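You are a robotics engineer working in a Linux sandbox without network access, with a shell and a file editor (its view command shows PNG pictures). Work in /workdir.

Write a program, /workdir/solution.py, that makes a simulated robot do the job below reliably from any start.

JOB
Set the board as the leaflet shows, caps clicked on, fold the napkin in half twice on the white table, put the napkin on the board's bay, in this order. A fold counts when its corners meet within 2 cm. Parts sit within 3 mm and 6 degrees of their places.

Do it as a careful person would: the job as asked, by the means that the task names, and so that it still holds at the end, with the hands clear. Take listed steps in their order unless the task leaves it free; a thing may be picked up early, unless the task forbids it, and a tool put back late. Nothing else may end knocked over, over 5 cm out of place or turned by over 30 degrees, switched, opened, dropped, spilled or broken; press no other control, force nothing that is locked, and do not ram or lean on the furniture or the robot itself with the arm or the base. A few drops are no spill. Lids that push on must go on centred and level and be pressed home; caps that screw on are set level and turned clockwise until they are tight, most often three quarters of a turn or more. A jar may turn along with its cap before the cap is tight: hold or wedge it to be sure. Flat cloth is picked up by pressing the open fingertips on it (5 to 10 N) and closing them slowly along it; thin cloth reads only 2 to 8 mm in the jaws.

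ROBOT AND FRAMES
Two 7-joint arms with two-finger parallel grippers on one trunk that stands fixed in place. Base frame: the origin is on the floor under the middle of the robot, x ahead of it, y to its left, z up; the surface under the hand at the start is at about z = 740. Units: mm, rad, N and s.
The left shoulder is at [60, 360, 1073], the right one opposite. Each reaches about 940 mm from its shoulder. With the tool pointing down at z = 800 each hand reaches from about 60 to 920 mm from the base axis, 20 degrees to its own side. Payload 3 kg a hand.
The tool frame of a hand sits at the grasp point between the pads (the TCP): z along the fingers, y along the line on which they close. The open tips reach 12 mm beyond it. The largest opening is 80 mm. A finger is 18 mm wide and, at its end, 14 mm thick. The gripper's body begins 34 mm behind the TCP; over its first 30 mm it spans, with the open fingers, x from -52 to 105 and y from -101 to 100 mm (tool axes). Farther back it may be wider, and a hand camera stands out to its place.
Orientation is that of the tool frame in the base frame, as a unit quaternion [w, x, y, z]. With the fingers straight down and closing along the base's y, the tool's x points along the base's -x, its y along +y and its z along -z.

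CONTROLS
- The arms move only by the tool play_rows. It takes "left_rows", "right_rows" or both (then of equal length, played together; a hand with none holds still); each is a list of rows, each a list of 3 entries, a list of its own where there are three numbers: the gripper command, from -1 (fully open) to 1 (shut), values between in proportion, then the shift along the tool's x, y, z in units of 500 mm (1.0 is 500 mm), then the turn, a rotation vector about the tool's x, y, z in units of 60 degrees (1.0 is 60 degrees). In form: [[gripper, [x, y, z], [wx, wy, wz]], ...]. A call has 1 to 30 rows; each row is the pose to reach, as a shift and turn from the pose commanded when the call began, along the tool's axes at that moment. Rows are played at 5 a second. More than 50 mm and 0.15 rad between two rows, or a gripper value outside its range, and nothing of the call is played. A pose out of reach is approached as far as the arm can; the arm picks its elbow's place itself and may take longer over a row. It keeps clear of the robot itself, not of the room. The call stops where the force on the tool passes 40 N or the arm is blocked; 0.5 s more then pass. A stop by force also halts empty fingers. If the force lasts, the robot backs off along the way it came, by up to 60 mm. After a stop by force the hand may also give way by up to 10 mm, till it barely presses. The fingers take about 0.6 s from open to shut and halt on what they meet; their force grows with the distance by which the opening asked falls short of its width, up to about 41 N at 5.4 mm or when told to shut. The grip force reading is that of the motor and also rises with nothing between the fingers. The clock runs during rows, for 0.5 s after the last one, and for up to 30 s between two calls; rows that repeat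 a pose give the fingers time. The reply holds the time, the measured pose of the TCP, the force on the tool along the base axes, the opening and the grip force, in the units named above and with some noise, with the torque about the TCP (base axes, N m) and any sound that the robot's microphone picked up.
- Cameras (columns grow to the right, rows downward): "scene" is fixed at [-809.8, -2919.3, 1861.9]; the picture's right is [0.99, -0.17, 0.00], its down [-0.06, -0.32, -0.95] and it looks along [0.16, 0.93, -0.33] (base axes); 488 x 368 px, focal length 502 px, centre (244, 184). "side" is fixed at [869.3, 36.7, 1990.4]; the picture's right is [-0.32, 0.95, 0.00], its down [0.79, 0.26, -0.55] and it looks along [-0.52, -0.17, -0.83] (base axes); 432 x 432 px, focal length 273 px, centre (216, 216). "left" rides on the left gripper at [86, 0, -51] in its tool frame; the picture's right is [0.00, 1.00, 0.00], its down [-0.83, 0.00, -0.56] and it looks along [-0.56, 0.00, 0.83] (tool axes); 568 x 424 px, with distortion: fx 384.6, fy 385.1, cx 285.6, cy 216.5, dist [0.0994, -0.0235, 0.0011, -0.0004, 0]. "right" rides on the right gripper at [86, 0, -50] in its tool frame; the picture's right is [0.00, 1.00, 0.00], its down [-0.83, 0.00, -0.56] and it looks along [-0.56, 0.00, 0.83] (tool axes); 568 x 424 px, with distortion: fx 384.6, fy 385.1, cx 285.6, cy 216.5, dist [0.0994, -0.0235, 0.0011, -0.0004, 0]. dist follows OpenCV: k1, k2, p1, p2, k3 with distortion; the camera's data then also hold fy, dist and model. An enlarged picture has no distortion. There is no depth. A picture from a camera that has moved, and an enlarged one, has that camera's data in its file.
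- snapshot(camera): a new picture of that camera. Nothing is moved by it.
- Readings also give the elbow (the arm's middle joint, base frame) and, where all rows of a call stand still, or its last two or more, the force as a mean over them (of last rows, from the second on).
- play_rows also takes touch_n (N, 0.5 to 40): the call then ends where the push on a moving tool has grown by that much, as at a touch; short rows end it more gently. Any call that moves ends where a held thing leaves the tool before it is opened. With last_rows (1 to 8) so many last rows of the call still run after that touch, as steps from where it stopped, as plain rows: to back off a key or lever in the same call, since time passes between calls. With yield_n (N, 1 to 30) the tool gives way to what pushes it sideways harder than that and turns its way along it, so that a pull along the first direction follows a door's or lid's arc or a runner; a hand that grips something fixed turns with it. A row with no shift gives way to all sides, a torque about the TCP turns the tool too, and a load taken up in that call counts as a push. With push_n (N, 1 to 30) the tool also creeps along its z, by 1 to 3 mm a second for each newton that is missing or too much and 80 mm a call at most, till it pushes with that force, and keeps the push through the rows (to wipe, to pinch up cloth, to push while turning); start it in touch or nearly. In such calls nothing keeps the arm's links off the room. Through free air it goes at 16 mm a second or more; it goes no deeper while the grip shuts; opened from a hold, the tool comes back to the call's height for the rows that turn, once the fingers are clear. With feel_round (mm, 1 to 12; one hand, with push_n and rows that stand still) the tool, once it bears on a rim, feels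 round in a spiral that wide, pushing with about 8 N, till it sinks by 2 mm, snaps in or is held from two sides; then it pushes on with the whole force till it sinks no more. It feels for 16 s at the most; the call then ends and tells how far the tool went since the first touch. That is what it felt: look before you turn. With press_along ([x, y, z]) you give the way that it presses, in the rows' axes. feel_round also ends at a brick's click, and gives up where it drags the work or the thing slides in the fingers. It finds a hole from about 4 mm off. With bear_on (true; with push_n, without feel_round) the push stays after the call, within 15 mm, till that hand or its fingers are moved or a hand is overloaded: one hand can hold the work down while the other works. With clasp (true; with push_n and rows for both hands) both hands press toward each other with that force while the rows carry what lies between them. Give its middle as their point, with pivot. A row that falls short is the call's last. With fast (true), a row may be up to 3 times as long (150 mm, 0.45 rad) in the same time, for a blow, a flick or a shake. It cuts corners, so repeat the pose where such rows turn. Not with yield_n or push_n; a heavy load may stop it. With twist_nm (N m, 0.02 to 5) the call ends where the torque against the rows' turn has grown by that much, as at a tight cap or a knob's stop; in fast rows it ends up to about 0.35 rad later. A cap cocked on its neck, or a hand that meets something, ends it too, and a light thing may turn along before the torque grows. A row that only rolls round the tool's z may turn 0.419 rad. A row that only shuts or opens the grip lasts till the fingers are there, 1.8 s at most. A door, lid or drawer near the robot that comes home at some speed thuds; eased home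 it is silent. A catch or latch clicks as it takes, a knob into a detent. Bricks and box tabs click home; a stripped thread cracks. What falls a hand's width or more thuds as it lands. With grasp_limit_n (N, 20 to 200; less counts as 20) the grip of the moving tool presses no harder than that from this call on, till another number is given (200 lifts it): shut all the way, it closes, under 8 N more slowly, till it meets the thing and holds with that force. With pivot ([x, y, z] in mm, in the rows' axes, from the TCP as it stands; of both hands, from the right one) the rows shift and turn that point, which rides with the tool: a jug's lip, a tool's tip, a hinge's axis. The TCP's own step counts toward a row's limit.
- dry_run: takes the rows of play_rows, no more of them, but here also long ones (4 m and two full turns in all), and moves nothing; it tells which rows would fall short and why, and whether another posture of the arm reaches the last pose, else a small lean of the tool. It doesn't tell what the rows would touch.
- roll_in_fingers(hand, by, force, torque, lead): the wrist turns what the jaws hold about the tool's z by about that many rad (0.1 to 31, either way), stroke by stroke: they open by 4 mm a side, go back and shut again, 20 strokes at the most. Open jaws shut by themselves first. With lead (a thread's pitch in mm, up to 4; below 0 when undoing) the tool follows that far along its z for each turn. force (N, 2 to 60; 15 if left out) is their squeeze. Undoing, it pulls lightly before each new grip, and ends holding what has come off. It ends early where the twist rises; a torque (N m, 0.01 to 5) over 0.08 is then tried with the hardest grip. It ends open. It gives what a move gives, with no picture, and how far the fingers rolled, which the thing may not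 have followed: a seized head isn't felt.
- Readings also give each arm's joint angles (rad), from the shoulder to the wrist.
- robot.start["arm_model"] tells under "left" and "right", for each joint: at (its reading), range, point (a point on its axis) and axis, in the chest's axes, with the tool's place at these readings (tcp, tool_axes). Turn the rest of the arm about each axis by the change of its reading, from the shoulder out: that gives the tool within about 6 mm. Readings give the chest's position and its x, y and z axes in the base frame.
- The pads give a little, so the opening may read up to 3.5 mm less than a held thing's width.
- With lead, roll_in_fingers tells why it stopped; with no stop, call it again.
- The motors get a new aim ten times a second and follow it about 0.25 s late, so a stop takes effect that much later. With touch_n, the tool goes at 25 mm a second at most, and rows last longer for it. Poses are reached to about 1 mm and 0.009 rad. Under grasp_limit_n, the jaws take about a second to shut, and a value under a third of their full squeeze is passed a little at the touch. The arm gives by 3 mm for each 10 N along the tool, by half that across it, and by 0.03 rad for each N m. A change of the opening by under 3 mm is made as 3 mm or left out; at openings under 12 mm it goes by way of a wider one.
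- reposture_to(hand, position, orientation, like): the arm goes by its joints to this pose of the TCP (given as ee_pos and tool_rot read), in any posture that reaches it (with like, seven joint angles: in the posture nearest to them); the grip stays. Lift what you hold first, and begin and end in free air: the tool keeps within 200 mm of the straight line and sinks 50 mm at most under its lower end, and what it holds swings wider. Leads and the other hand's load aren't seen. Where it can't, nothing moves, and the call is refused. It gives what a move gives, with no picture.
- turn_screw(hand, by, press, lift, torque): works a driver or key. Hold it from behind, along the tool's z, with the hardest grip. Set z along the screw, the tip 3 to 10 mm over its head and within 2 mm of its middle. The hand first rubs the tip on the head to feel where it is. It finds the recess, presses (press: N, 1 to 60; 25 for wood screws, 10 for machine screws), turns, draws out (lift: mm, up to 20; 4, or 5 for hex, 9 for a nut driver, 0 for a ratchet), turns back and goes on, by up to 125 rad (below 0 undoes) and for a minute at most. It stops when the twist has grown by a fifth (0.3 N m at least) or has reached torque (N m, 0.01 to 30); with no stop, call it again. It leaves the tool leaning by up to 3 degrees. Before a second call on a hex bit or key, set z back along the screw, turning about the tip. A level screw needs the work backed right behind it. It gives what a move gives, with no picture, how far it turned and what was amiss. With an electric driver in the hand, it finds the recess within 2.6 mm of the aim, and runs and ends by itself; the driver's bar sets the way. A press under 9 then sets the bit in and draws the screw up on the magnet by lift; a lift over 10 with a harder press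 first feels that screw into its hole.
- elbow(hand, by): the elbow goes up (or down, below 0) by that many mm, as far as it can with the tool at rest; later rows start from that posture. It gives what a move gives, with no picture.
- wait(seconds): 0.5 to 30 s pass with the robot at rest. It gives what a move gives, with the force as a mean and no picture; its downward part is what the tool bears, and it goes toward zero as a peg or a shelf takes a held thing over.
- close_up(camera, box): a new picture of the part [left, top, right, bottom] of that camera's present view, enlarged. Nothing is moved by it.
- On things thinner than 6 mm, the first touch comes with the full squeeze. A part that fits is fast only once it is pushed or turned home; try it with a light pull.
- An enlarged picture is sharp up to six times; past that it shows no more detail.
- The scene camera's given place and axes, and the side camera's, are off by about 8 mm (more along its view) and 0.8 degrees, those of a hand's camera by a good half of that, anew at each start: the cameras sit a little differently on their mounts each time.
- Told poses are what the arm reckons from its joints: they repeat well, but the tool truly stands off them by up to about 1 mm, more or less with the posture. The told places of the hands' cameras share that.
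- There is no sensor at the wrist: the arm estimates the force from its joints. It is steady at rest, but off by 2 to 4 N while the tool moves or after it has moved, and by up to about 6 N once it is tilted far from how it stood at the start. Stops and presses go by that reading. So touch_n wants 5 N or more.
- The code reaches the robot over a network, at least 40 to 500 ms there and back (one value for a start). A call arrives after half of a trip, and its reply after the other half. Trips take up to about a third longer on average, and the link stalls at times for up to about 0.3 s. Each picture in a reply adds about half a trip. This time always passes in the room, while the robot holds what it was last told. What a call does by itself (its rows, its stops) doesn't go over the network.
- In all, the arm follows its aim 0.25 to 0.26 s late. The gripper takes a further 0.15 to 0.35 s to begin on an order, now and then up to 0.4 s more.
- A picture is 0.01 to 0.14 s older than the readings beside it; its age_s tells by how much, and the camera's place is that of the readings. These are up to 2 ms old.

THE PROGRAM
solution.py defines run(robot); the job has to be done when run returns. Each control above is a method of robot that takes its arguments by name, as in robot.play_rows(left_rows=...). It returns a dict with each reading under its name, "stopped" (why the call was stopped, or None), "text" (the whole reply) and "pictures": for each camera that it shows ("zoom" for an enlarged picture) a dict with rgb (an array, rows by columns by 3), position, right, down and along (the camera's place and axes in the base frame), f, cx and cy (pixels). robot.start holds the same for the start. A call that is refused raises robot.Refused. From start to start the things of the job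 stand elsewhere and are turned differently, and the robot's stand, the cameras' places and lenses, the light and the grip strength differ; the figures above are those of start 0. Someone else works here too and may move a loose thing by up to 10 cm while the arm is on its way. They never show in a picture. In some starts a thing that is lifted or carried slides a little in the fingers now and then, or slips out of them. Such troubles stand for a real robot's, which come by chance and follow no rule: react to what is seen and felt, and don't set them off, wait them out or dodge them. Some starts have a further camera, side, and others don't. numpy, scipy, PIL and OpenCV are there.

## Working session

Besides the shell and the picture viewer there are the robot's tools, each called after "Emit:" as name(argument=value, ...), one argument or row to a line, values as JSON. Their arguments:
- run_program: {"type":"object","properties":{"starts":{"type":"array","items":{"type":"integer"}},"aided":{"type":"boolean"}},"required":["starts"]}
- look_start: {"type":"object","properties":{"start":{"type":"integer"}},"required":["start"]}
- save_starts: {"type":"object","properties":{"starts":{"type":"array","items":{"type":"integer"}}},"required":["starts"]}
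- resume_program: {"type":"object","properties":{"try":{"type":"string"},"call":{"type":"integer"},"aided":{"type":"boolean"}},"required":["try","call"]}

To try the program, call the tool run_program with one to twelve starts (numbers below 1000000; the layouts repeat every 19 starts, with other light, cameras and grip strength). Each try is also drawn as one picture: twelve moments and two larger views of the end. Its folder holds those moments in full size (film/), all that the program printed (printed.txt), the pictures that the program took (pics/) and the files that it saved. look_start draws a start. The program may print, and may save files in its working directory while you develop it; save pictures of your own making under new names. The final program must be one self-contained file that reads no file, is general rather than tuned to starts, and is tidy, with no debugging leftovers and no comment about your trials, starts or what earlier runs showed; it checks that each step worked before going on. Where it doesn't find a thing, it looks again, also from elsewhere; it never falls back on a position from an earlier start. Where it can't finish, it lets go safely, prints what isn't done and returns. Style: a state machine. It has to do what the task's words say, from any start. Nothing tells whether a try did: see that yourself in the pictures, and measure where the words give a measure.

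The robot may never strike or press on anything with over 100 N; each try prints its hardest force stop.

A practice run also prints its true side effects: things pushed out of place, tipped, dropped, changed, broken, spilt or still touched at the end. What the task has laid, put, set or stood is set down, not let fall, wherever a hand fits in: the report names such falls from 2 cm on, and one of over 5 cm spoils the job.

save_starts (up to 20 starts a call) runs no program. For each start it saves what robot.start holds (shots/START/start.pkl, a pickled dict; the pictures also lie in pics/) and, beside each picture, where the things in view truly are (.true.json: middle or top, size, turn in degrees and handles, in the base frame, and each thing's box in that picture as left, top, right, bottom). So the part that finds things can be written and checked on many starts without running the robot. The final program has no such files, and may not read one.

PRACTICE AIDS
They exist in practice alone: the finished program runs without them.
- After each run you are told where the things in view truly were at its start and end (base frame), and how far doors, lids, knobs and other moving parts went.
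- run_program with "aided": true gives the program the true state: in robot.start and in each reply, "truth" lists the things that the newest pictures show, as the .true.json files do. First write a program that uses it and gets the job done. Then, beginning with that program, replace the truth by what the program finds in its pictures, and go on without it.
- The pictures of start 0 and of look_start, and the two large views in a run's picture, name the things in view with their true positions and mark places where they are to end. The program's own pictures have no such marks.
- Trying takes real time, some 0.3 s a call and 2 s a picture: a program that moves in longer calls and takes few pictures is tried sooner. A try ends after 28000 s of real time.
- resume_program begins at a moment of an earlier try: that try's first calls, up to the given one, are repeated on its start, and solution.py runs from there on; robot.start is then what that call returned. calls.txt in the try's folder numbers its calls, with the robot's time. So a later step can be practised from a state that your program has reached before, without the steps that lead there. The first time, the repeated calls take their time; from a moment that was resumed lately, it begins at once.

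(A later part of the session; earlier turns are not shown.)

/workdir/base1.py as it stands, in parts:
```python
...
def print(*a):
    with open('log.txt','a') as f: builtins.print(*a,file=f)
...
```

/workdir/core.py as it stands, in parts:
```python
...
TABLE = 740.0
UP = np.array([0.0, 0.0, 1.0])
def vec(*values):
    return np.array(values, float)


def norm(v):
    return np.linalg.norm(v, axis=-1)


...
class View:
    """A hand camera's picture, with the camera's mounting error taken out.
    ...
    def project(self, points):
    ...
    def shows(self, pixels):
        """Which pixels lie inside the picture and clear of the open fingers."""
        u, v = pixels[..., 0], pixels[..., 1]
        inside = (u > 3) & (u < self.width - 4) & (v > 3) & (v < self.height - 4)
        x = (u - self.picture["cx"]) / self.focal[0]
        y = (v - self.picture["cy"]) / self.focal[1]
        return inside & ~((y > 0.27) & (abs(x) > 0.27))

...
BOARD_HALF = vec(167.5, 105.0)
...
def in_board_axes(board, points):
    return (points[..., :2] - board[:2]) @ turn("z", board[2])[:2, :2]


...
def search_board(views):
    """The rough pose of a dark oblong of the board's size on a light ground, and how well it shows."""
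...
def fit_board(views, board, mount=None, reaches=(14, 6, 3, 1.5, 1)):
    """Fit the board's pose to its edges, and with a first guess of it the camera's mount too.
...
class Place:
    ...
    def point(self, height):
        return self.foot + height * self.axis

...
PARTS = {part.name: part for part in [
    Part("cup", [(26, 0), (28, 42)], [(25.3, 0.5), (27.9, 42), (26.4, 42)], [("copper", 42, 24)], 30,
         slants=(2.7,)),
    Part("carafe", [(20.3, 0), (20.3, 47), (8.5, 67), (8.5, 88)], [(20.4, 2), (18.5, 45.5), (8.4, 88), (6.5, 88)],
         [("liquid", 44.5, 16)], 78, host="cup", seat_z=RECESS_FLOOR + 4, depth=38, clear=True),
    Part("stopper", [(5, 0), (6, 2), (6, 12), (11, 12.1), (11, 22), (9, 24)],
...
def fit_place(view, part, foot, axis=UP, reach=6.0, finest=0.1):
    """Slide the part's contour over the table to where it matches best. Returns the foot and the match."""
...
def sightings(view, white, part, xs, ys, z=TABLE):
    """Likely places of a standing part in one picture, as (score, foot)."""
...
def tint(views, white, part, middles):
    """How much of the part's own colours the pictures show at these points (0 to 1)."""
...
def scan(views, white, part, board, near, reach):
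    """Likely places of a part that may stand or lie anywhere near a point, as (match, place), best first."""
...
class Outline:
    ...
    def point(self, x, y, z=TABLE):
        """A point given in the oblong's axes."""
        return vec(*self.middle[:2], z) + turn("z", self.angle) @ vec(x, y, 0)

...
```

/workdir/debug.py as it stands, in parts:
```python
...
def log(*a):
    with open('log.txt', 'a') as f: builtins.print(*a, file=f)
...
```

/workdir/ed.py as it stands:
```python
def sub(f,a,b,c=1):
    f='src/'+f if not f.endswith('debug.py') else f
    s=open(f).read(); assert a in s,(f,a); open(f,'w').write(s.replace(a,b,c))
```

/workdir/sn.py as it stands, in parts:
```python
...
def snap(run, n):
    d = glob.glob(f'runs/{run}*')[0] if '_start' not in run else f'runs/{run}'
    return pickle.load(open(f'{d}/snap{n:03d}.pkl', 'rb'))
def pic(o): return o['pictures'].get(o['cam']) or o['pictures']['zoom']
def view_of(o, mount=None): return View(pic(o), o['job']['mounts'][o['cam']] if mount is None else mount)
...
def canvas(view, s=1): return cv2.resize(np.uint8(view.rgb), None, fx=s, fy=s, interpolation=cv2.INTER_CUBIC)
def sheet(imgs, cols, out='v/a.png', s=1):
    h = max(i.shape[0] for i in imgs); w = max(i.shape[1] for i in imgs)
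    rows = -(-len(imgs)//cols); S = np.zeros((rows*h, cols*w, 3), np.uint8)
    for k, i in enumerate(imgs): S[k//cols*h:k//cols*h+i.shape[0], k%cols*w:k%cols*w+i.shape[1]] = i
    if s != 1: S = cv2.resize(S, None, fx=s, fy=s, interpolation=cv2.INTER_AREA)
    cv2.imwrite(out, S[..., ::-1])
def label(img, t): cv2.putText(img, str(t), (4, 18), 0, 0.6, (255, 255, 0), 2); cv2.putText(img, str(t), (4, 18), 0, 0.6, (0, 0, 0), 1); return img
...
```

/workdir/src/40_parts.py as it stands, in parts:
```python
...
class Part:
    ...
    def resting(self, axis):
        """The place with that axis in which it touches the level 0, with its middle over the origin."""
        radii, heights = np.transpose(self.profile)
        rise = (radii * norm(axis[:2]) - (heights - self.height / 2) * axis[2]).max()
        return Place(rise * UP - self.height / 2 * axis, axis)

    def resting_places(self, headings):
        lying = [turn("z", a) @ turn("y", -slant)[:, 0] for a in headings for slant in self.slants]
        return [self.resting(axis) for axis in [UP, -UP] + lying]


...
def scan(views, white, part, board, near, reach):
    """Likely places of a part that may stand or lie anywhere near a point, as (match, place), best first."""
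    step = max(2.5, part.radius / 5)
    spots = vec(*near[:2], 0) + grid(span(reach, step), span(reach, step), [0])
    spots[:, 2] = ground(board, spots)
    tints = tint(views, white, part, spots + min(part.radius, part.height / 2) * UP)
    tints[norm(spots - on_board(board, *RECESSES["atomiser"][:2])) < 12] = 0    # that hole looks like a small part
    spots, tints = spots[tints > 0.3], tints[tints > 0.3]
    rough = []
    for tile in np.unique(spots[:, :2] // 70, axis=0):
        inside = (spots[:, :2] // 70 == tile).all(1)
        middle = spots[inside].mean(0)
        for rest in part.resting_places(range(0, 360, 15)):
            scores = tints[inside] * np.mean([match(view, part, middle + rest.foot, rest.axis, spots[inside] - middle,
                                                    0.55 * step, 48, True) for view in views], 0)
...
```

View /workdir/v/a.png

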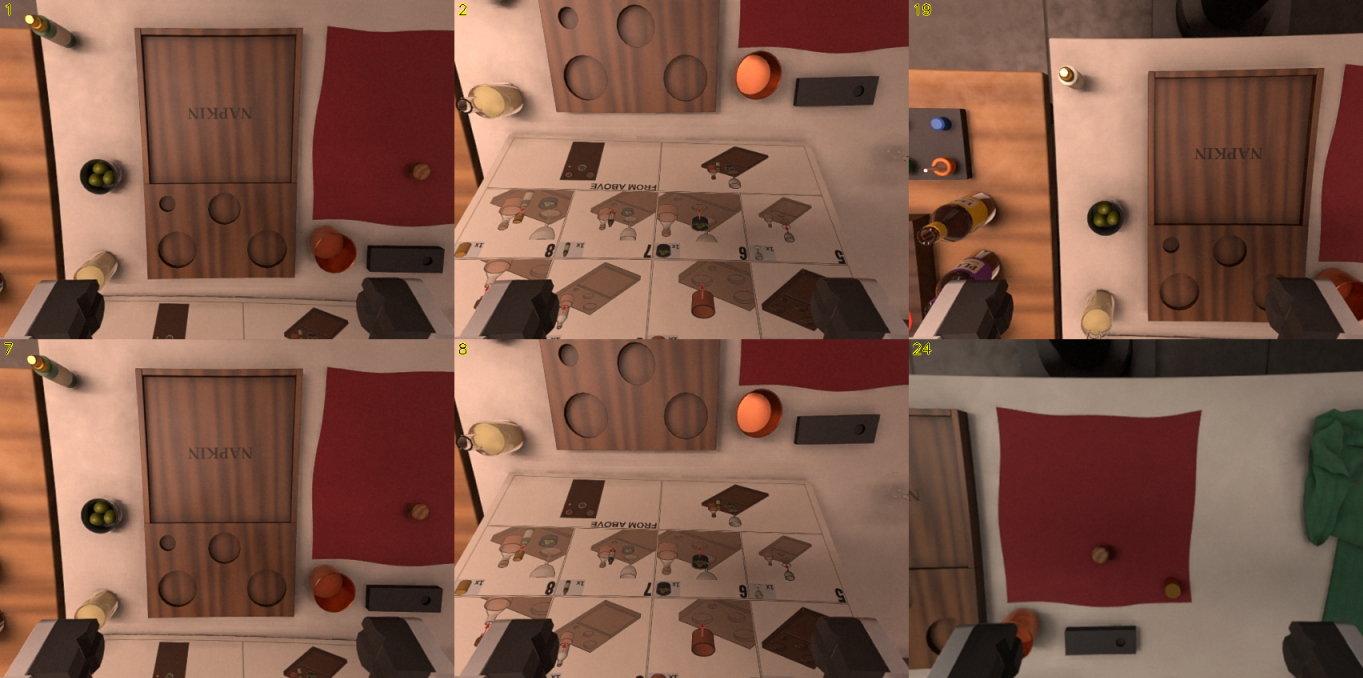

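```bash
cd /workdir; cat t22.py; cat > t23.py <<'E'
from sn import *
import time
r='043_start852'
for ns in ([1,2],[1,2,3,4],[7,8]):
    views=[View(pic(snap(r,n)),np.zeros(7)) for n in ns]
    rough,score=search_board(views); print(ns,rough,score,fit_board(views[-2:],rough,np.zeros(7)))
o=snap(r,25); J=o['job']; B=J['board']; print(J['whites'])
xs,ys=B[0]+np.arange(-230,400,1.5),B[1]+np.arange(-255,640,1.5)
for n in range(7,25):
    o=snap(r,n); v=View(pic(o),J['mounts'][o['cam']])
    print(n,o['cam'],[(round(s,2),f[:2].round().tolist()) for s,f in sightings(v,J['whites'][o['cam']],PARTS['atomiser'],xs,ys)], fit_place(v,PARTS['atomiser'],vec(308,-356,740),reach=4)[1])
E
python t23.py; grep -n -E "SHOT" runs/043_start852/log.txt | sed -n '48,66p' | cut -c1-40 | tr '\n' ' '
```

```text
from sn import *
run=sys.argv[1]; name=sys.argv[2]; truth=vec(*map(float,sys.argv[3:5]),TABLE)
for n in range(13,26):
    o=snap(run,n); j=o['job']
    if j['state']!='survey': continue
    v=view_of(o); B=j['board']; w=j['whites'][o['cam']]; part=PARTS[name]
    if not v.shows(v.project(truth)): continue
    xs,ys=B[0]+np.arange(-230,400,1.5),B[1]+np.arange(-255,640,1.5)
    L=likeness(v,w,part,xs,ys,TABLE); i,k=np.argmin(abs(xs-truth[0])),np.argmin(abs(ys-truth[1]))
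    print(n,L[i-4:i+5,k-4:k+5].max(),[(round(s,2),f[:2]) for s,f in sightings(v,w,part,xs,ys)])
    for c,h,r in part.patches:
        m,_=v.flat(colour_mask(v,w,c),xs,ys,TABLE+h); print('   ',c,cv2.filter2D(m,-1,disc(r,1.5))[i-4:i+5,k-4:k+5].max())
    p=np.int32(v.project(truth+60*UP)); crop=v.rgb[p[1]-15:p[1]+15,p[0]-15:p[0]+15]
    hsv=cv2.cvtColor(np.float32(cv2.GaussianBlur(crop,(0,0),.8)/w),cv2.COLOR_RGB2HSV)
    print(np.int32(hsv[15,4:27]*[1,100,100]).T)
[1, 2] [ 462. -160.    0.] 0.5851505994796753 (array([ 444.7, -168.6,   -0.1]), array([  0.1,  -3.7,  -8.3,  34.5, -13.2,  14.4,  -1.9]), np.float64(0.38115330520393814))
[1, 2, 3, 4] [ 462. -156.    0.] 0.5054135322570801 (array([ 464.9, -167.7,    0.2]), array([-0.1, -0. , -7.3, -3.9, -7.1,  7.9, -5.2]), np.float64(0.46153846153846156))
[7, 8] [ 462. -160.    0.] 0.578100323677063 (array([ 466.4, -158.5,    0.1]), array([-0.9, -1.1, -3.3, -9.4,  6.4,  2.4, 15.6]), np.float64(0.8660084626234132))
{'left': array([166.3, 146. , 128.8], dtype=float32), 'right': array([182.3, 140.9, 120.4], dtype=float32)}
7 right [(0.22, [307.0, -355.0])] 0.5207752058058992
8 right [(0.05, [810.0, -390.0]), (0.04, [609.0, -315.0]), (0.05, [623.0, -317.0]), (0.05, [626.0, -324.0]), (0.05, [759.0, -318.0])] 0.0
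9 left [] 0.41334999280455575
10 left [] 0.0
11 left [] 0.03884354933293666
12 left [] 0.0
13 left [(0.06, [601.0, -326.0])] 0.0
14 right [(0.16, [307.0, -355.0])] 0.5081343609011473
15 right [] 0.0330370353237954
16 right [] 0.0
17 right [] 0.0
18 right [(0.05, [608.0, -316.0])] 0.0
19 right [(0.04, [601.0, -326.0]), (0.12, [307.0, -356.0]), (0.04, [608.0, -340.0]), (0.02, [583.0, -317.0]), (0.03, [610.0, -325.0])] 0.449514516408887
20 right [(0.07, [810.0, -335.0]), (0.05, [767.0, -284.0]), (0.06, [606.0, -323.0]), (0.05, [809.0, -335.0]), (0.13, [620.0, -337.0])] 0.0
21 right [(0.04, [616.0, -313.0]), (0.05, [622.0, -317.0]), (0.05, [625.0, -325.0]), (0.06, [758.0, -321.0]), (0.04, [616.0, -313.0])] 0.0
22 left [(0.1, [534.0, 191.0]), (0.02, [704.0, -46.0])] 0.0
23 left [(0.14, [535.0, 212.0])] 0.0
24 left [(0.07, [515.0, 201.0])] 0.0
299:  SHOT 48 left choose [308.0, -356.0 307:  SHOT 49 left search [308.0, -356.0 310:  SHOT 50 left search [308.0, -356.0 313:  SHOT 51 left search [308.0, -356.0 316:  SHOT 52 left search [308.0, -356.0 319:  SHOT 53 left search [308.0, -356.0 322:  SHOT 54 left search [308.0, -356.0 325:  SHOT 55 left search [308.0, -356.0 328:  SHOT 56 left search [308.0, -356.0 331:  SHOT 57 left search [308.0, -356.0 334:  SHOT 58 left search [308.0, -356.0 338:  SHOT 59 right search [308.0, -356. 341:  SHOT 60 right search [308.0, -356. 344:  SHOT 61 right search [308.0, -356. 347:  SHOT 62 right search [308.0, -356. 350:  SHOT 63 right search [308.0, -356. 353:  SHOT 64 right search [308.0, -356. 356:  SHOT 65 right search [308.0, -356. 359:  SHOT 66 right search [308.0, -356. 
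```

```bash
cd /workdir; cat > t24.py <<'E'
# survey candidates with multi-view scores, against truth
from sn import *
import re, os, time
FULL = {'cup': 'copper cup', 'carafe': 'small carafe', 'stopper': 'carafe stopper', 'glass': 'small martini glass', 'dish': 'olive dish', 'atomiser': 'vermouth atomiser', 'cap': 'atomiser cap'}
def load(d):
    L=open(d+'/log.txt').read(); shots=re.findall(r'SHOT (\d+) (\w+) (\w+)',L)
    idx=[]; 
    for n,c,s in shots:
        if s in('find_board','calibrate','survey'): idx.append((int(n),c,s))
        else: break
    if not any(s=='survey' for _,_,s in idx): return None
    O=[pickle.load(open(f'{d}/snap{n:03d}.pkl','rb')) for n,_,_ in idx]; J=O[-1]['job']
    T={}
    for o in O: T.update({t['name']:t for t in o.get('truth',[])})
    return [View(pic(o),J['mounts'][o['cam']]) for o in O],[J['whites'][o['cam']] for o in O],[s for _,_,s in idx],J['board'],T
if __name__=='__main__':
  out={}
  for d in sorted(sum((glob.glob('runs/'+a+'*') for a in sys.argv[2:]),[])):
    got=load(d)
    if not got: continue
    V,W,S,B,T=got; xs,ys=B[0]+np.arange(-230,400,1.5),B[1]+np.arange(-255,640,1.5); t0=time.time()
    high=[i for i,v in enumerate(V) if v.eye[2]>TABLE+330]
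    for name,part in PARTS.items():
        C=[]
        for i in high:
            for s,f in sightings(V[i],W[i],part,xs,ys):
                if s>0.04 and (abs(in_board_axes(B,f))>BOARD_HALF+5).any(): C.append((s,f,S[i]))
        C.sort(key=lambda c:-c[0]); K=[]
        for s,f,st in C:
            if all(norm(f-k['foot'])>8 for k in K) and len(K)<8:
                m=[fit_place(v,part,f,reach=3.6,finest=0.6)[1] for v in V if v.shows(v.project(np.array([f,f+part.height*UP]))).all()]
                K.append(dict(foot=f,score=s,m=m,n=[(c[0],c[2]) for c in C if norm(c[1]-f)<8],true=FULL[name] in T and norm(vec(*T[FULL[name]]['centre'][:2])-f[:2])<9))
        out[d,name]=K
    print(d,len(V),len(high),'%.0fs'%(time.time()-t0),flush=True)
    pickle.dump(out,open(sys.argv[1],'wb'))
E
export OMP_NUM_THREADS=1; (timeout 570 python t24.py v/sA.pkl 043 040 > v/sA.txt 2>&1 &) ; timeout 570 python t24.py v/sB.pkl 041 037 > v/sB.txt 2>&1; sleep 5; tail -3 v/sA.txt v/sB.txt
```

```text
tail: option used in invalid context -- 3
```

```bash
cd /workdir; sleep 60; tail -n 3 v/sA.txt; tail -n 3 v/sB.txt; cat > t25.py <<'E'
import pickle,numpy as np
D={**pickle.load(open('v/sA.pkl','rb')),**pickle.load(open('v/sB.pkl','rb'))}
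def top(m,q=0.6):
    m=sorted(m,reverse=True); return float(np.mean(m[:max(2,int(len(m)*q))])) if m else 0
F={'old':lambda k:max([s for s,st in k['n'] if st=='survey'],default=0),'single':lambda k:k['score'],'mean':lambda k:np.mean(k['m']) if k['m'] else 0,'top':lambda k:top(k['m']),
   'prod':lambda k:top(k['m'])*k['score']**.5,'prod2':lambda k:top(k['m'])**2*k['score']**.5,'sum':lambda k:sum(s for s,_ in k['n'])}
for name in ['cup','carafe','stopper','glass','dish','atomiser','cap']:
    print(name)
    for fn,f in F.items():
        R=[]
        for (d,n),K in D.items():
            if n!=name: continue
            t=max([f(k) for k in K if k['true']],default=0); x=max([f(k) for k in K if not k['true']],default=0)
            R.append((t/max(x,1e-3),t,x,d[5:8]+':'+d[-3:]))
        R.sort(); print('  %-6s'%fn,'minT %.2f maxF %.2f'%(min(r[1] for r in R if r[1]>0),max(r[2] for r in R)),' '.join('%s %.2f/%.2f'%(r[3],r[1],r[2]) for r in R[:4]),len(R))
E
python t25.py
```

```text
runs/043_start852 24 16 10s
runs/043_start853 18 10 6s
runs/043_start854 18 10 6s
runs/041_start773 25 17 9s
runs/041_start775 25 17 9s
runs/041_start776 25 17 10s
cup
  old    minT 0.51 maxF 0.39 041:776 0.51/0.38 037:649 0.59/0.39 041:771 0.55/0.23 040:776 0.51/0.20 46
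  single minT 0.51 maxF 0.25 043:852 0.54/0.25 041:771 0.55/0.23 043:839 0.57/0.23 040:776 0.51/0.20 46
  mean   minT 0.57 maxF 0.45 041:776 0.63/0.45 037:649 0.63/0.30 037:655 0.64/0.25 040:763 0.62/0.23 46
  top    minT 0.61 maxF 0.53 041:776 0.68/0.53 037:649 0.67/0.34 041:760 0.64/0.27 037:655 0.69/0.28 46
  prod   minT 0.45 maxF 0.16 041:776 0.48/0.16 043:839 0.49/0.12 037:649 0.51/0.12 040:765 0.51/0.12 46
  prod2  minT 0.27 maxF 0.09 041:776 0.33/0.09 037:649 0.34/0.04 041:760 0.31/0.03 043:839 0.32/0.03 46
  sum    minT 2.22 maxF 3.26 041:776 6.48/3.26 043:853 2.22/0.58 043:850 2.26/0.38 040:776 6.20/0.83 46
carafe
  old    minT 0.33 maxF 0.28 040:763 0.35/0.28 041:763 0.35/0.28 037:649 0.38/0.23 040:776 0.39/0.20 46
  single minT 0.33 maxF 0.14 040:767 0.35/0.14 040:763 0.35/0.11 043:843 0.38/0.12 037:648 0.36/0.11 46
  mean   minT 0.34 maxF 0.24 040:763 0.38/0.22 040:767 0.35/0.19 043:853 0.48/0.24 041:763 0.38/0.17 46
  top    minT 0.35 maxF 0.28 040:763 0.40/0.23 040:767 0.35/0.19 043:853 0.53/0.28 041:760 0.38/0.18 46
  prod   minT 0.20 maxF 0.08 040:767 0.21/0.07 040:763 0.23/0.08 043:843 0.25/0.06 041:763 0.24/0.06 46
  prod2  minT 0.07 maxF 0.02 040:763 0.09/0.02 040:767 0.07/0.01 041:763 0.09/0.01 043:843 0.10/0.01 46
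  sum    minT 2.65 maxF 1.28 040:763 5.33/1.28 041:763 5.31/1.12 040:767 2.65/0.37 037:649 5.80/0.72 46
stopper
  old    minT 0.46 maxF 0.29 043:850 0.50/0.29 037:650 0.50/0.28 043:852 0.47/0.24 037:651 0.47/0.24 46
  single minT 0.47 maxF 0.29 043:850 0.50/0.29 037:650 0.50/0.28 040:762 0.48/0.25 037:651 0.47/0.24 46
  mean   minT 0.39 maxF 0.26 043:839 0.42/0.26 041:768 0.41/0.25 037:654 0.41/0.25 043:844 0.39/0.23 46
  top    minT 0.44 maxF 0.34 041:764 0.47/0.31 043:851 0.52/0.33 040:775 0.53/0.34 041:763 0.50/0.31 46
  prod   minT 0.30 maxF 0.16 041:764 0.32/0.15 043:851 0.36/0.16 040:775 0.37/0.16 041:763 0.35/0.15 46
  prod2  minT 0.13 maxF 0.05 041:764 0.15/0.05 043:851 0.19/0.05 040:775 0.20/0.05 041:763 0.17/0.05 46
  sum    minT 0.94 maxF 1.23 043:841 0.94/0.74 041:761 1.33/0.94 041:769 1.93/1.18 041:766 1.86/1.13 46
glass
  old    minT 0.17 maxF 0.06 043:841 0.21/0.06 040:762 0.23/0.06 043:853 0.17/0.04 043:850 0.21/0.05 46
  single minT 0.20 maxF 0.06 043:841 0.21/0.06 040:762 0.23/0.06 040:765 0.21/0.05 043:850 0.21/0.05 46
  mean   minT 0.32 maxF 0.22 043:852 0.36/0.22 040:765 0.34/0.16 037:650 0.41/0.20 043:838 0.33/0.15 46
  top    minT 0.32 maxF 0.25 043:852 0.36/0.25 043:838 0.36/0.20 037:650 0.42/0.21 040:765 0.35/0.16 46
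  prod   minT 0.14 maxF 0.05 043:852 0.18/0.05 043:838 0.17/0.04 040:765 0.16/0.04 037:650 0.20/0.04 46
  prod2  minT 0.05 maxF 0.01 043:852 0.06/0.01 043:838 0.06/0.01 040:765 0.06/0.01 037:650 0.09/0.01 46
  sum    minT 0.30 maxF 0.11 043:841 0.46/0.11 041:761 0.52/0.11 043:853 0.66/0.10 037:654 0.34/0.05 46
dish
  old    minT 0.48 maxF 0.40 040:772 0.67/0.39 041:776 0.69/0.40 040:770 0.53/0.28 041:761 0.66/0.35 46
  single minT 0.57 maxF 0.28 040:770 0.59/0.28 040:762 0.59/0.28 040:778 0.57/0.25 043:838 0.58/0.26 46
  mean   minT 0.57 maxF 0.39 040:770 0.59/0.36 043:838 0.58/0.36 037:656 0.60/0.36 043:846 0.57/0.34 46
  top    minT 0.60 maxF 0.47 040:778 0.63/0.45 043:838 0.62/0.44 037:648 0.60/0.42 043:854 0.66/0.46 46
  prod   minT 0.46 maxF 0.24 040:778 0.48/0.23 043:838 0.47/0.22 040:770 0.48/0.22 040:762 0.47/0.22 46
  prod2  minT 0.28 maxF 0.11 040:778 0.30/0.10 043:838 0.29/0.10 040:770 0.30/0.09 043:854 0.34/0.10 46
  sum    minT 3.97 maxF 1.84 040:778 7.19/1.30 037:656 6.56/1.02 043:838 5.09/0.79 040:772 12.55/1.84 46
atomiser
  old    minT 0.12 maxF 0.17 043:852 0.12/0.14 043:850 0.20/0.16 043:851 0.13/0.10 043:841 0.12/0.09 46
  single minT 0.22 maxF 0.17 041:772 0.26/0.17 040:772 0.28/0.17 037:650 0.28/0.16 043:850 0.31/0.16 46
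  mean   minT 0.43 maxF 0.37 043:850 0.52/0.37 040:778 0.48/0.34 041:773 0.50/0.33 040:773 0.50/0.33 46
  top    minT 0.46 maxF 0.42 041:773 0.51/0.42 040:773 0.51/0.41 040:778 0.48/0.39 043:850 0.52/0.41 46
  prod   minT 0.23 maxF 0.15 041:772 0.26/0.15 040:772 0.26/0.15 043:850 0.29/0.15 043:852 0.27/0.12 46
  prod2  minT 0.11 maxF 0.06 041:772 0.13/0.05 040:772 0.13/0.06 043:850 0.15/0.05 040:773 0.16/0.05 46
  sum    minT 0.29 maxF 0.36 043:853 0.29/0.18 037:648 0.46/0.22 037:662 1.01/0.35 043:838 0.67/0.23 46
cap
  old    minT 0.35 maxF 0.44 037:653 0.35/0.39 040:767 0.37/0.38 043:843 0.36/0.36 043:853 0.50/0.43 46
  single minT 0.37 maxF 0.44 037:653 0.37/0.39 040:767 0.37/0.38 043:843 0.39/0.36 043:853 0.50/0.43 46
  mean   minT 0.36 maxF 0.44 040:767 0.36/0.30 043:843 0.38/0.30 037:653 0.36/0.28 043:853 0.55/0.41 46
  top    minT 0.39 maxF 0.49 040:767 0.40/0.38 037:653 0.39/0.37 043:843 0.42/0.38 043:853 0.57/0.45 46
  prod   minT 0.24 maxF 0.30 037:653 0.24/0.22 040:767 0.24/0.20 043:843 0.26/0.19 043:853 0.41/0.30 46
  prod2  minT 0.09 maxF 0.14 037:653 0.09/0.08 040:767 0.10/0.07 043:843 0.11/0.07 043:853 0.23/0.13 46
  sum    minT 2.16 maxF 1.37 043:843 2.26/0.85 040:767 2.16/0.64 037:653 2.68/0.79 043:853 2.92/0.73 46
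```

```bash
cd /workdir; cat > t26.py <<'E'
# scan on search picture pairs: python t26.py RUN part n1 n2 ...
from sn import *
from t24 import FULL
import time
r,name=sys.argv[1:3]; part=PARTS[name]; ims=[]
for n in map(int,sys.argv[3:]):
    O=[snap(r,n),snap(r,n+1)]; V=[view_of(o) for o in O]; J=O[0]['job']; w=J['whites'][O[0]['cam']]
    t=[t for o in O for t in o['truth'] if t['name']==FULL[name]][0]; c=vec(*t['centre'])
    if not all(v.shows(v.project(c)) for v in V): print(n,'not in both'); continue
    t0=time.time(); f=scan(V,w,part,J['board'],c+vec(40,-30,0),140)
    print(n,t['centre'],t.get('tilt'),t.get('turn'),'tint',tint(V,w,part,vec(*c[:2],TABLE+min(part.radius,part.height/2))[None]),'%.0fs'%(time.time()-t0),[(round(s,2),p.point(part.height/2),p.axis) for s,p in f[:3]])
    for v in V:
        p=np.int32(v.project(c)*2); im=cv2.copyMakeBorder(canvas(v,2),170,170,170,170,0)[p[1]:p[1]+340,p[0]:p[0]+340]; ims.append(label(im.copy(),n))
sheet(ims,4)
E
python t26.py 043_start852 atomiser 59 61 63; cp v/a.png v/b.png; python t26.py 043_start843 glass 49 51 55; python -c "
import cv2,numpy as np
a,b=cv2.imread('v/a.png'),cv2.imread('v/b.png'); cv2.imwrite('v/a.png',np.vstack([b[:340],a[:340]]))"
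```

```text
59 not in both
61 not in both
63 not in both
49 [759.0, 196.0, 767.0] 90 None tint [1.] 11s [(np.float64(0.17), array([759.8, 196.2, 769. ]), array([ 0.9, -0.4,  0. ])), (np.float64(0.12), array([683.3, 107.1, 767. ]), array([-1. , -0.2,  0.2])), (np.float64(0.12), array([822.2,  67.9, 768.1]), array([-0.4, -0.9,  0.2]))]
51 not in both
55 [759.0, 196.0, 767.0] 90 None tint [1.] 11s [(np.float64(0.17), array([759.7, 196.2, 769. ]), array([ 0.9, -0.4,  0. ])), (np.float64(0.12), array([821.6,  67.6, 766.3]), array([-0.4, -0.9,  0.2])), (np.float64(0.12), array([683.5, 102.6, 764.9]), array([-1. , -0.2,  0.2]))]Traceback (most recent call last):
  File "/workdir/t26.py", line 14, in <module>
    sheet(ims,4)
    ~~~~~^^^^^^^
  File "/workdir/sn.py", line 16, in sheet
    h = max(i.shape[0] for i in imgs); w = max(i.shape[1] for i in imgs)
ValueError: max() iterable argument is empty
Traceback (most recent call last):
  File "<string>", line 3, in <module>
    a,b=cv2.imread('v/a.png'),cv2.imread('v/b.png'); cv2.imwrite('v/a.png',np.vstack([b[:340],a[:340]]))
                                                                           ~~~~~~~~~^^^^^^^^^^^^^^^^^^^
ValueError: all the input array dimensions except for the concatenation axis must match exactly, but along dimension 1, the array at index 0 has size 1363 and the array at index 1 has size 1360
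```

View /workdir/v/a.png

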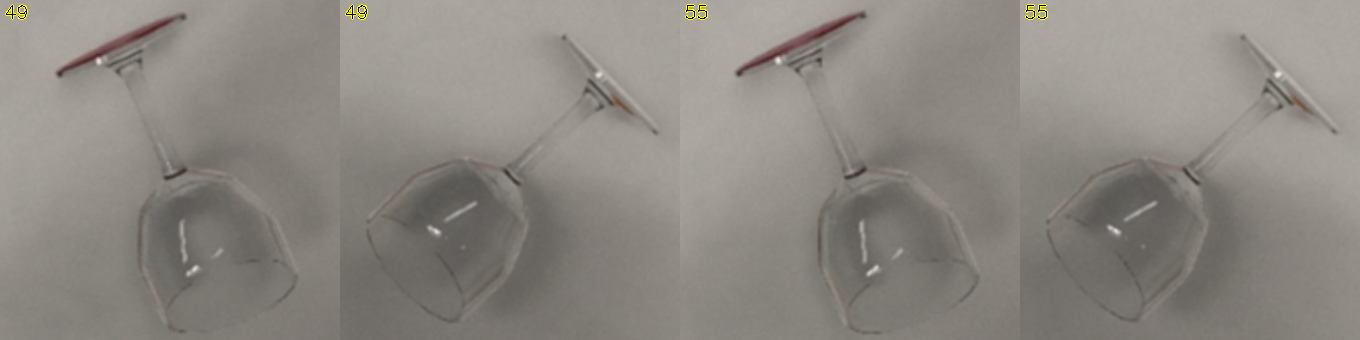

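```bash
cd /workdir; python t26.py 043_start852 atomiser 65; python t26.py 043_start839 carafe 30 2>&1 | tail -n 3; grep -E "SHOT.*(search|examine)" runs/043_start839/log.txt;  grep -E "NOTE (search|examine|glass|grasp)|FAIL" runs/043_start843/log.txt | sed -n '/turned in the/,$p' | cut -c1-200 | head -20; python t26.py 043_start852 atomiser 65
```

```text
65 [308.0, -356.0, 778.0] 0 None tint [0.3] 7s [(np.float64(0.19), array([ 470.3, -473.8,  775.6]), array([ 0.3, -0.4, -0.9])), (np.float64(0.15), array([ 469. , -473.8,  774.4]), array([-0.1,  0.3,  1. ])), (np.float64(0.14), array([ 487.6, -493. ,  750.3]), array([-0.7,  0.7,  0. ]))]
  File "/workdir/sn.py", line 16, in sheet
    h = max(i.shape[0] for i in imgs); w = max(i.shape[1] for i in imgs)
ValueError: max() iterable argument is empty
  SHOT 19 right examine [866.0, -131.0, 752.0] tilt 0
  SHOT 20 right examine [866.0, -131.0, 752.0] tilt 0
  SHOT 35 right search [841.0, -217.0, 761.0] tilt 90
  SHOT 36 right search [841.0, -217.0, 761.0] tilt 90
  SHOT 37 right examine [841.0, -217.0, 761.0] tilt 90
  SHOT 38 right examine [841.0, -217.0, 761.0] tilt 90
FAIL align Failed('the glass has turned in the fingers') (array([0., 0., 0.]), np.float64(0.0), 'drop', np.int64(0), 'firm', array([-0. ,  0.1, -0. ]), 0.03245540375459428, 'loose', array([ 2.7, -0.3,
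NOTE search glass 0.29 [491.92, 160.17, 769.0] [1.0, -0.07, 0.0]
FAIL examine Failed('the glass is not where it was seen') (np.float64(0.13845497013419544), array([491.1, 129.1, 769. ]), array([0., 1., 0.]), np.float64(0.13178454234923892), array([430.2, 135.2, 769
NOTE search glass 0.27 [489.96, 122.48, 769.0] [1.0, -0.01, 0.0]
FAIL examine Failed('the glass is not where it was seen') (np.float64(0.14269029828422294), array([486. , 135.7, 769. ]), array([ 1. , -0.1,  0. ]), np.float64(0.13545404669677596), array([484.7,  91.
NOTE search glass 0.23 [491.68, 160.86, 769.0] [1.0, -0.08, 0.0]
FAIL examine Failed('the glass is not where it was seen') (np.float64(0.1394878149931907), array([514.6, 103.3, 768. ]), array([0. , 0.9, 0.5]), np.float64(0.12193020981833856), array([484.8, 104.8, 7
NOTE search glass 0.23 [472.71, -30.78, 768.03] [0.98, -0.1, -0.17]
FAIL examine Failed('the glass is not where it was seen') (np.float64(0.141082495122385), array([479.4, -18.5, 769. ]), array([-0.1, -1. ,  0. ]), np.float64(0.1382369001958099), array([441.5, -43.5, 
NOTE search glass 0.36 [594.37, -146.07, 817.5] [-0.0, -0.0, -1.0]
NOTE examine glass 0.3 [589.57, -144.12, 817.5] [-0.0, -0.0, -1.0] 0.16 [552.34, -212.54, 787.4] [0.86, 0.0, 0.5] 0.13 [593.86, -171.89, 790.5] [-0.33, -0.95, 0.0]
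NOTE glass right [ 589.6 -144.1  836.2   57.2  -60. ] [ 429.1 -218.   782.    83.4   30. ] False 98
FAIL grasp Dropped('the fingers missed the glass') (array([-0.4, -0.3,  0. ]), 0.4379412184768595)
NOTE search glass 0.3 [589.18, -142.69, 817.5] [-0.0, -0.0, -1.0]
NOTE examine glass 0.32 [590.08, -145.84, 817.5] [-0.0, -0.0, -1.0] 0.19 [575.7, -217.28, 790.5] [0.3, -0.96, 0.0] 0.14 [554.29, -212.31, 791.54] [0.88, -0.0, 0.47]
NOTE glass right [ 590.1 -145.8  836.2   57.   -60. ] [ 429.1 -218.   782.    83.4   30. ] False 98
FAIL grasp Dropped('the fingers missed the glass') (array([-0.5, -0.4,  0. ]), 0.43304618100414516)
NOTE search glass 0.25 [589.14, -142.76, 817.5] [-0.0, -0.0, -1.0]
NOTE examine glass 0.32 [589.88, -145.69, 817.5] [-0.0, -0.0, -1.0] 0.2 [575.53, -217.56, 790.5] [0.29, -0.96, 0.0] 0.15 [550.47, -151.82, 790.5] [-1.0, -0.0, 0.0]
NOTE glass right [ 589.9 -145.7  836.2   57.   -60. ] [ 429.1 -218.   782.    83.4   30. ] False 98
65 [308.0, -356.0, 778.0] 0 None tint [0.3] 7s [(np.float64(0.19), array([ 470.3, -473.8,  775.6]), array([ 0.3, -0.4, -0.9])), (np.float64(0.15), array([ 469. , -473.8,  774.4]), array([-0.1,  0.3,  1. ])), (np.float64(0.14), array([ 487.6, -493. ,  750.3]), array([-0.7,  0.7,  0. ]))]
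```

View /workdir/v/a.png

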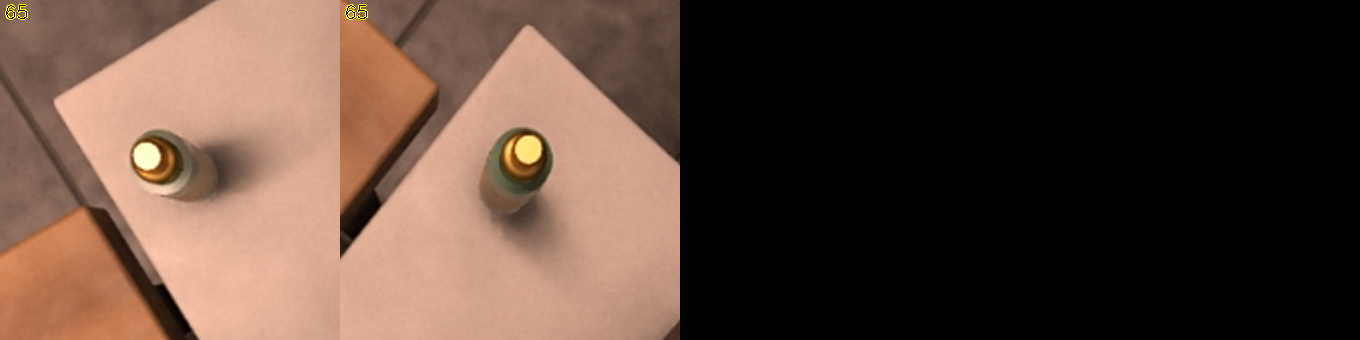

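```bash
cd /workdir; cp -r src src_v6; python - <<'E'
from ed import sub
sub('40_parts.py','''        return [self.resting(axis) for axis in [UP, -UP] + lying]''','''        return [self.resting(axis) for axis in [UP] + [-UP] * (self.height < 3 * self.radius) + lying]''')
sub('40_parts.py','''    tints = tint(views, white, part, spots + min(part.radius, part.height / 2) * UP)
''','''    heights = {min(part.radius, part.height / 2), *(height for _, height, _ in part.patches)}
    tints = np.max([tint(views, white, part, spots + height * UP) for height in heights], 0)
''')
E
./build.sh; cat > t27.py <<'E'
# all search pairs: candidates with per-point strengths
from sn import *
from t24 import FULL
import re,time
out=[]
dirs=sorted(sum((glob.glob('runs/'+a+'*') for a in sys.argv[2:]),[]))
for d in dirs:
    L=open(d+'/log.txt').read(); seen=set(); count=0
    for m in re.finditer(r'STATE (search|examine) (\w+)[^\n]*\n(.*?)(?=STATE)',L,re.S):
        ns=[int(n) for n in re.findall(r'SHOT (\d+)',m[3])]; name=m[2]; part=PARTS[name]
        for n in ns[:len(ns)//2*2:2]:
            O=[pickle.load(open(f'{d}/snap{k:03d}.pkl','rb')) for k in (n,n+1)]; V=[view_of(o) for o in O]; J=O[0]['job']; w=J['whites'][O[0]['cam']]
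            t=([t for o in O for t in o.get('truth',[]) if t['name']==FULL[name]] or [None])[0]
            if m[1]=='examine' and t and not t.get('tilt') and name in('cap','stopper'): continue
            # where the two views look
            ps=[]
            for v in V:
                dr=v.axes@vec(0,-0.07,1); ps.append(v.eye+dr*(TABLE-v.eye[2])/dr[2])
            near=np.mean(ps,0); key=(name,m[1],tuple(np.round(near[:2]/30)),t and tuple(np.round(vec(*t['centre'])/10)))
            if m[1]=='examine' and name in J['places']: near=J['places'][name][0]+J['places'][name][1]*part.height/2
            if key in seen or count>9: continue
            seen.add(key); count+=1
            f=scan(V,w,part,J['board'],near,140 if m[1]=='search' else 12+part.height/2)
            out.append(dict(d=d,n=n,kind=m[1],name=name,truth=t,near=near,found=[(s,p.foot,p.axis) for s,p in f]))
            print(d[5:],n,m[1],name,t and (t['centre'],t.get('tilt')),near[:2].round(),[(round(s,2),p.point(part.height/2).round()) for s,p in f[:2]],flush=True)
            pickle.dump(out,open(sys.argv[1],'wb'))
E
export OMP_NUM_THREADS=1; (timeout 500 python t27.py v/cA.pkl 043 041 > v/cA.txt 2>&1 &) ; timeout 500 python t27.py v/cB.pkl 040 039 037 > v/cB.txt 2>&1; sleep 20; wc -l v/c?.txt; cut -c1-190 v/cA.txt | sed 's/np.float64//g; s/array//g' | head -60
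```

```text
   48 v/cA.txt
   57 v/cB.txt
  105 total
041_start760 49 search glass ([586.0, -42.0, 774.0], 96) [643. -98.] [((0.24), ([548.,   2., 769.])), ((0.2), ([585., -38., 769.]))]
041_start760 51 examine glass ([586.0, -42.0, 774.0], 96) [639. -91.] [((0.19), ([ 604., -162.,  794.])), ((0.16), ([ 601., -117.,  790.]))]
041_start760 56 examine glass ([586.0, -42.0, 774.0], 96) [639. -93.] [((0.15), ([ 601., -146.,  791.])), ((0.13), ([586., -96., 790.]))]
041_start760 59 search glass ([586.0, -42.0, 774.0], 96) [647. -99.] [((0.23), ([548.,   3., 769.])), ((0.17), ([640., -94., 818.]))]
041_start760 61 examine glass ([586.0, -42.0, 774.0], 96) [548.   2.] [((0.25), ([586., -41., 774.])), ((0.16), ([607., -37., 769.]))]
041_start760 66 search glass ([586.0, -42.0, 774.0], 96) [ 669. -123.] [((0.21), ([550.,   8., 765.])), ((0.17), ([ 645., -203.,  818.]))]
041_start760 68 search glass ([586.0, -42.0, 774.0], 96) [667.  89.] [((0.24), ([553., 185., 769.])), ((0.24), ([554.,  76., 769.]))]
041_start760 70 examine glass ([586.0, -42.0, 774.0], 96) [554. 182.] [((0.14), ([624., 114., 769.])), ((0.14), ([560., 175., 769.]))]
041_start760 78 examine glass ([586.0, -42.0, 774.0], 96) [554.  72.] [((0.14), ([608.,  16., 769.])), ((0.14), ([551.,  62., 769.]))]
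041_start760 86 search glass ([586.0, -42.0, 774.0], 96) [ 439. -123.] [((0.15), ([372., -28., 763.])), ((0.13), ([ 567., -177.,  790.]))]
041_start761 62 examine cap ([604.0, 44.0, 753.0], 1) [605.  43.] [((0.41), ([605.,  45., 752.])), ((0.33), ([605.,  44., 752.]))]
041_start763 30 search cap ([643.0, -53.0, 765.0], 0) [629. -49.] [((0.7), ([643., -52., 765.])), ((0.7), ([643., -52., 765.]))]
041_start763 42 search carafe ([846.0, -214.0, 784.0], 0) [ 845. -214.] [((0.36), ([ 846., -213.,  784.])), ((0.15), ([ 864., -221.,  758.]))]
041_start763 44 examine carafe ([846.0, -214.0, 784.0], 0) [ 846. -213.] [((0.42), ([ 846., -213.,  784.])), ((0.14), ([ 852., -187.,  760.]))]
041_start763 79 search atomiser ([540.0, -229.0, 778.0], 0) [ 536. -231.] [((0.6), ([ 541., -228.,  778.])), ((0.17), ([ 542., -204.,  750.]))]
041_start763 81 examine atomiser ([540.0, -229.0, 778.0], 0) [ 541. -228.] [((0.49), ([ 540., -229.,  778.])), ((0.16), ([ 560., -251.,  750.]))]
041_start768 31 examine stopper ([671.0, 9.0, 753.0], 1) [671.   8.] [((0.35), ([670.,   9., 752.])), ((0.2), ([680.,  17., 750.]))]
041_start772 47 search dish ([600.0, -184.0, 753.0], 0) [ 586. -159.] [((0.74), ([ 599., -183.,  754.])), ((0.5), ([ 600., -184.,  759.]))]
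041_start772 49 examine dish ([600.0, -184.0, 753.0], 0) [ 599. -183.] [((0.6), ([ 601., -183.,  754.])), ((0.31), ([ 612., -176.,  764.]))]
041_start772 59 examine cap ([621.0, 189.0, 753.0], 1) [621. 189.] [((0.43), ([620., 189., 752.])), ((0.38), ([620., 189., 752.]))]
041_start775 26 search atomiser ([446.0, -314.0, 778.0], 0) [ 764. -329.] [((0.23), ([ 634., -317.,  781.])), ((0.2), ([ 633., -326.,  778.]))]
041_start776 53 examine cap ([530.0, 204.0, 753.0], 1) [531. 205.] [((0.43), ([529., 206., 752.])), ((0.34), ([529., 205., 752.]))]
043_start836 67 search cap ([736.0, -242.0, 752.0], 0) [ 724. -187.] [((0.51), ([ 738., -241.,  752.])), ((0.45), ([ 738., -241.,  752.]))]
043_start839 35 search carafe ([841.0, -217.0, 761.0], 90) [ 791. -123.] [((0.25), ([ 843., -217.,  760.])), ((0.16), ([ 821., -199.,  784.]))]
043_start839 37 examine carafe ([841.0, -217.0, 761.0], 90) [ 843. -217.] [((0.2), ([ 842., -217.,  760.])), ((0.12), ([ 819., -182.,  760.]))]
043_start841 50 examine cap ([781.0, 162.0, 752.0], 180) [781. 160.] [((0.56), ([781., 163., 752.])), ((0.52), ([781., 162., 752.]))]
043_start841 56 examine cap ([526.0, -146.0, 763.0], 88) [ 529. -151.] [((0.47), ([ 526., -145.,  763.])), ((0.46), ([ 526., -145.,  763.]))]
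043_start843 49 search glass ([759.0, 196.0, 767.0], 90) [719. 170.] [((0.23), ([573.,  69., 768.])), ((0.12), ([822.,  68., 769.]))]
043_start843 51 search glass ([759.0, 196.0, 767.0], 90) [616. 250.] [((0.29), ([492., 160., 769.])), ((0.21), ([562., 108., 769.]))]
043_start843 53 examine glass ([759.0, 196.0, 767.0], 90) [492. 160.] [((0.14), ([491., 129., 769.])), ((0.13), ([430., 135., 769.]))]
043_start843 59 examine glass ([759.0, 196.0, 767.0], 90) [490. 122.] [((0.14), ([486., 136., 769.])), ((0.14), ([485.,  92., 769.]))]
043_start843 65 examine glass ([759.0, 196.0, 767.0], 90) [492. 161.] [((0.14), ([515., 103., 768.])), ((0.12), ([485., 105., 769.]))]
043_start843 71 search glass ([759.0, 196.0, 767.0], 90) [616.  40.] [((0.23), ([491., 127., 768.])), ((0.21), ([474., -18., 768.]))]
043_start843 73 examine glass ([759.0, 196.0, 767.0], 90) [473. -31.] [((0.14), ([479., -19., 769.])), ((0.14), ([441., -43., 769.]))]
043_start843 81 search glass ([759.0, 196.0, 767.0], 90) [387. 250.] [((0.18), ([324., 211., 765.])), ((0.16), ([369., 261., 769.]))]
043_start843 83 search glass ([759.0, 196.0, 767.0], 90) [ 618. -166.] [((0.2), ([ 595., -147.,  818.])), ((0.17), ([ 573., -142.,  790.]))]
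043_start843 85 examine glass ([759.0, 196.0, 767.0], 90) [ 594. -146.] [((0.16), ([ 552., -213.,  787.])), ((0.13), ([ 594., -172.,  790.]))]
043_start844 27 examine stopper ([671.0, 9.0, 753.0], 1) [671.   8.] [((0.31), ([671.,   9., 752.])), ((0.19), ([680.,  16., 750.]))]
043_start852 49 search atomiser ([308.0, -356.0, 778.0], 0) [538. 209.] [((0.49), ([530., 206., 778.])), ((0.16), ([537., 222., 750.]))]
043_start852 51 search atomiser ([308.0, -356.0, 778.0], 0) [615. 299.] [((0.15), ([653., 383., 778.])), ((0.14), ([664., 416., 750.]))]
043_start852 53 search atomiser ([308.0, -356.0, 778.0], 0) [616.  88.] []
043_start852 55 search atomiser ([308.0, -356.0, 778.0], 0) [386. 298.] [((0.13), ([474., 424., 750.])), ((0.12), ([341., 399., 750.]))]
043_start852 57 search atomiser ([308.0, -356.0, 778.0], 0) [384.  86.] [((0.1), ([515., 217., 750.])), ((0.1), ([498., 216., 750.]))]
043_start852 59 search atomiser ([308.0, -356.0, 778.0], 0) [ 616. -116.] []
043_start852 61 search atomiser ([308.0, -356.0, 778.0], 0) [ 384. -117.] []
043_start852 63 search atomiser ([308.0, -356.0, 778.0], 0) [ 617. -327.] []
043_start852 65 search atomiser ([308.0, -356.0, 778.0], 0) [ 386. -328.] [((0.16), ([ 465., -469.,  779.])), ((0.11), ([ 488., -466.,  778.]))]
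043_start852 69 search atomiser ([308.0, -356.0, 778.0], 0) [615. 299.] [((0.15), ([653., 383., 777.])), ((0.15), ([663., 415., 750.]))]
```

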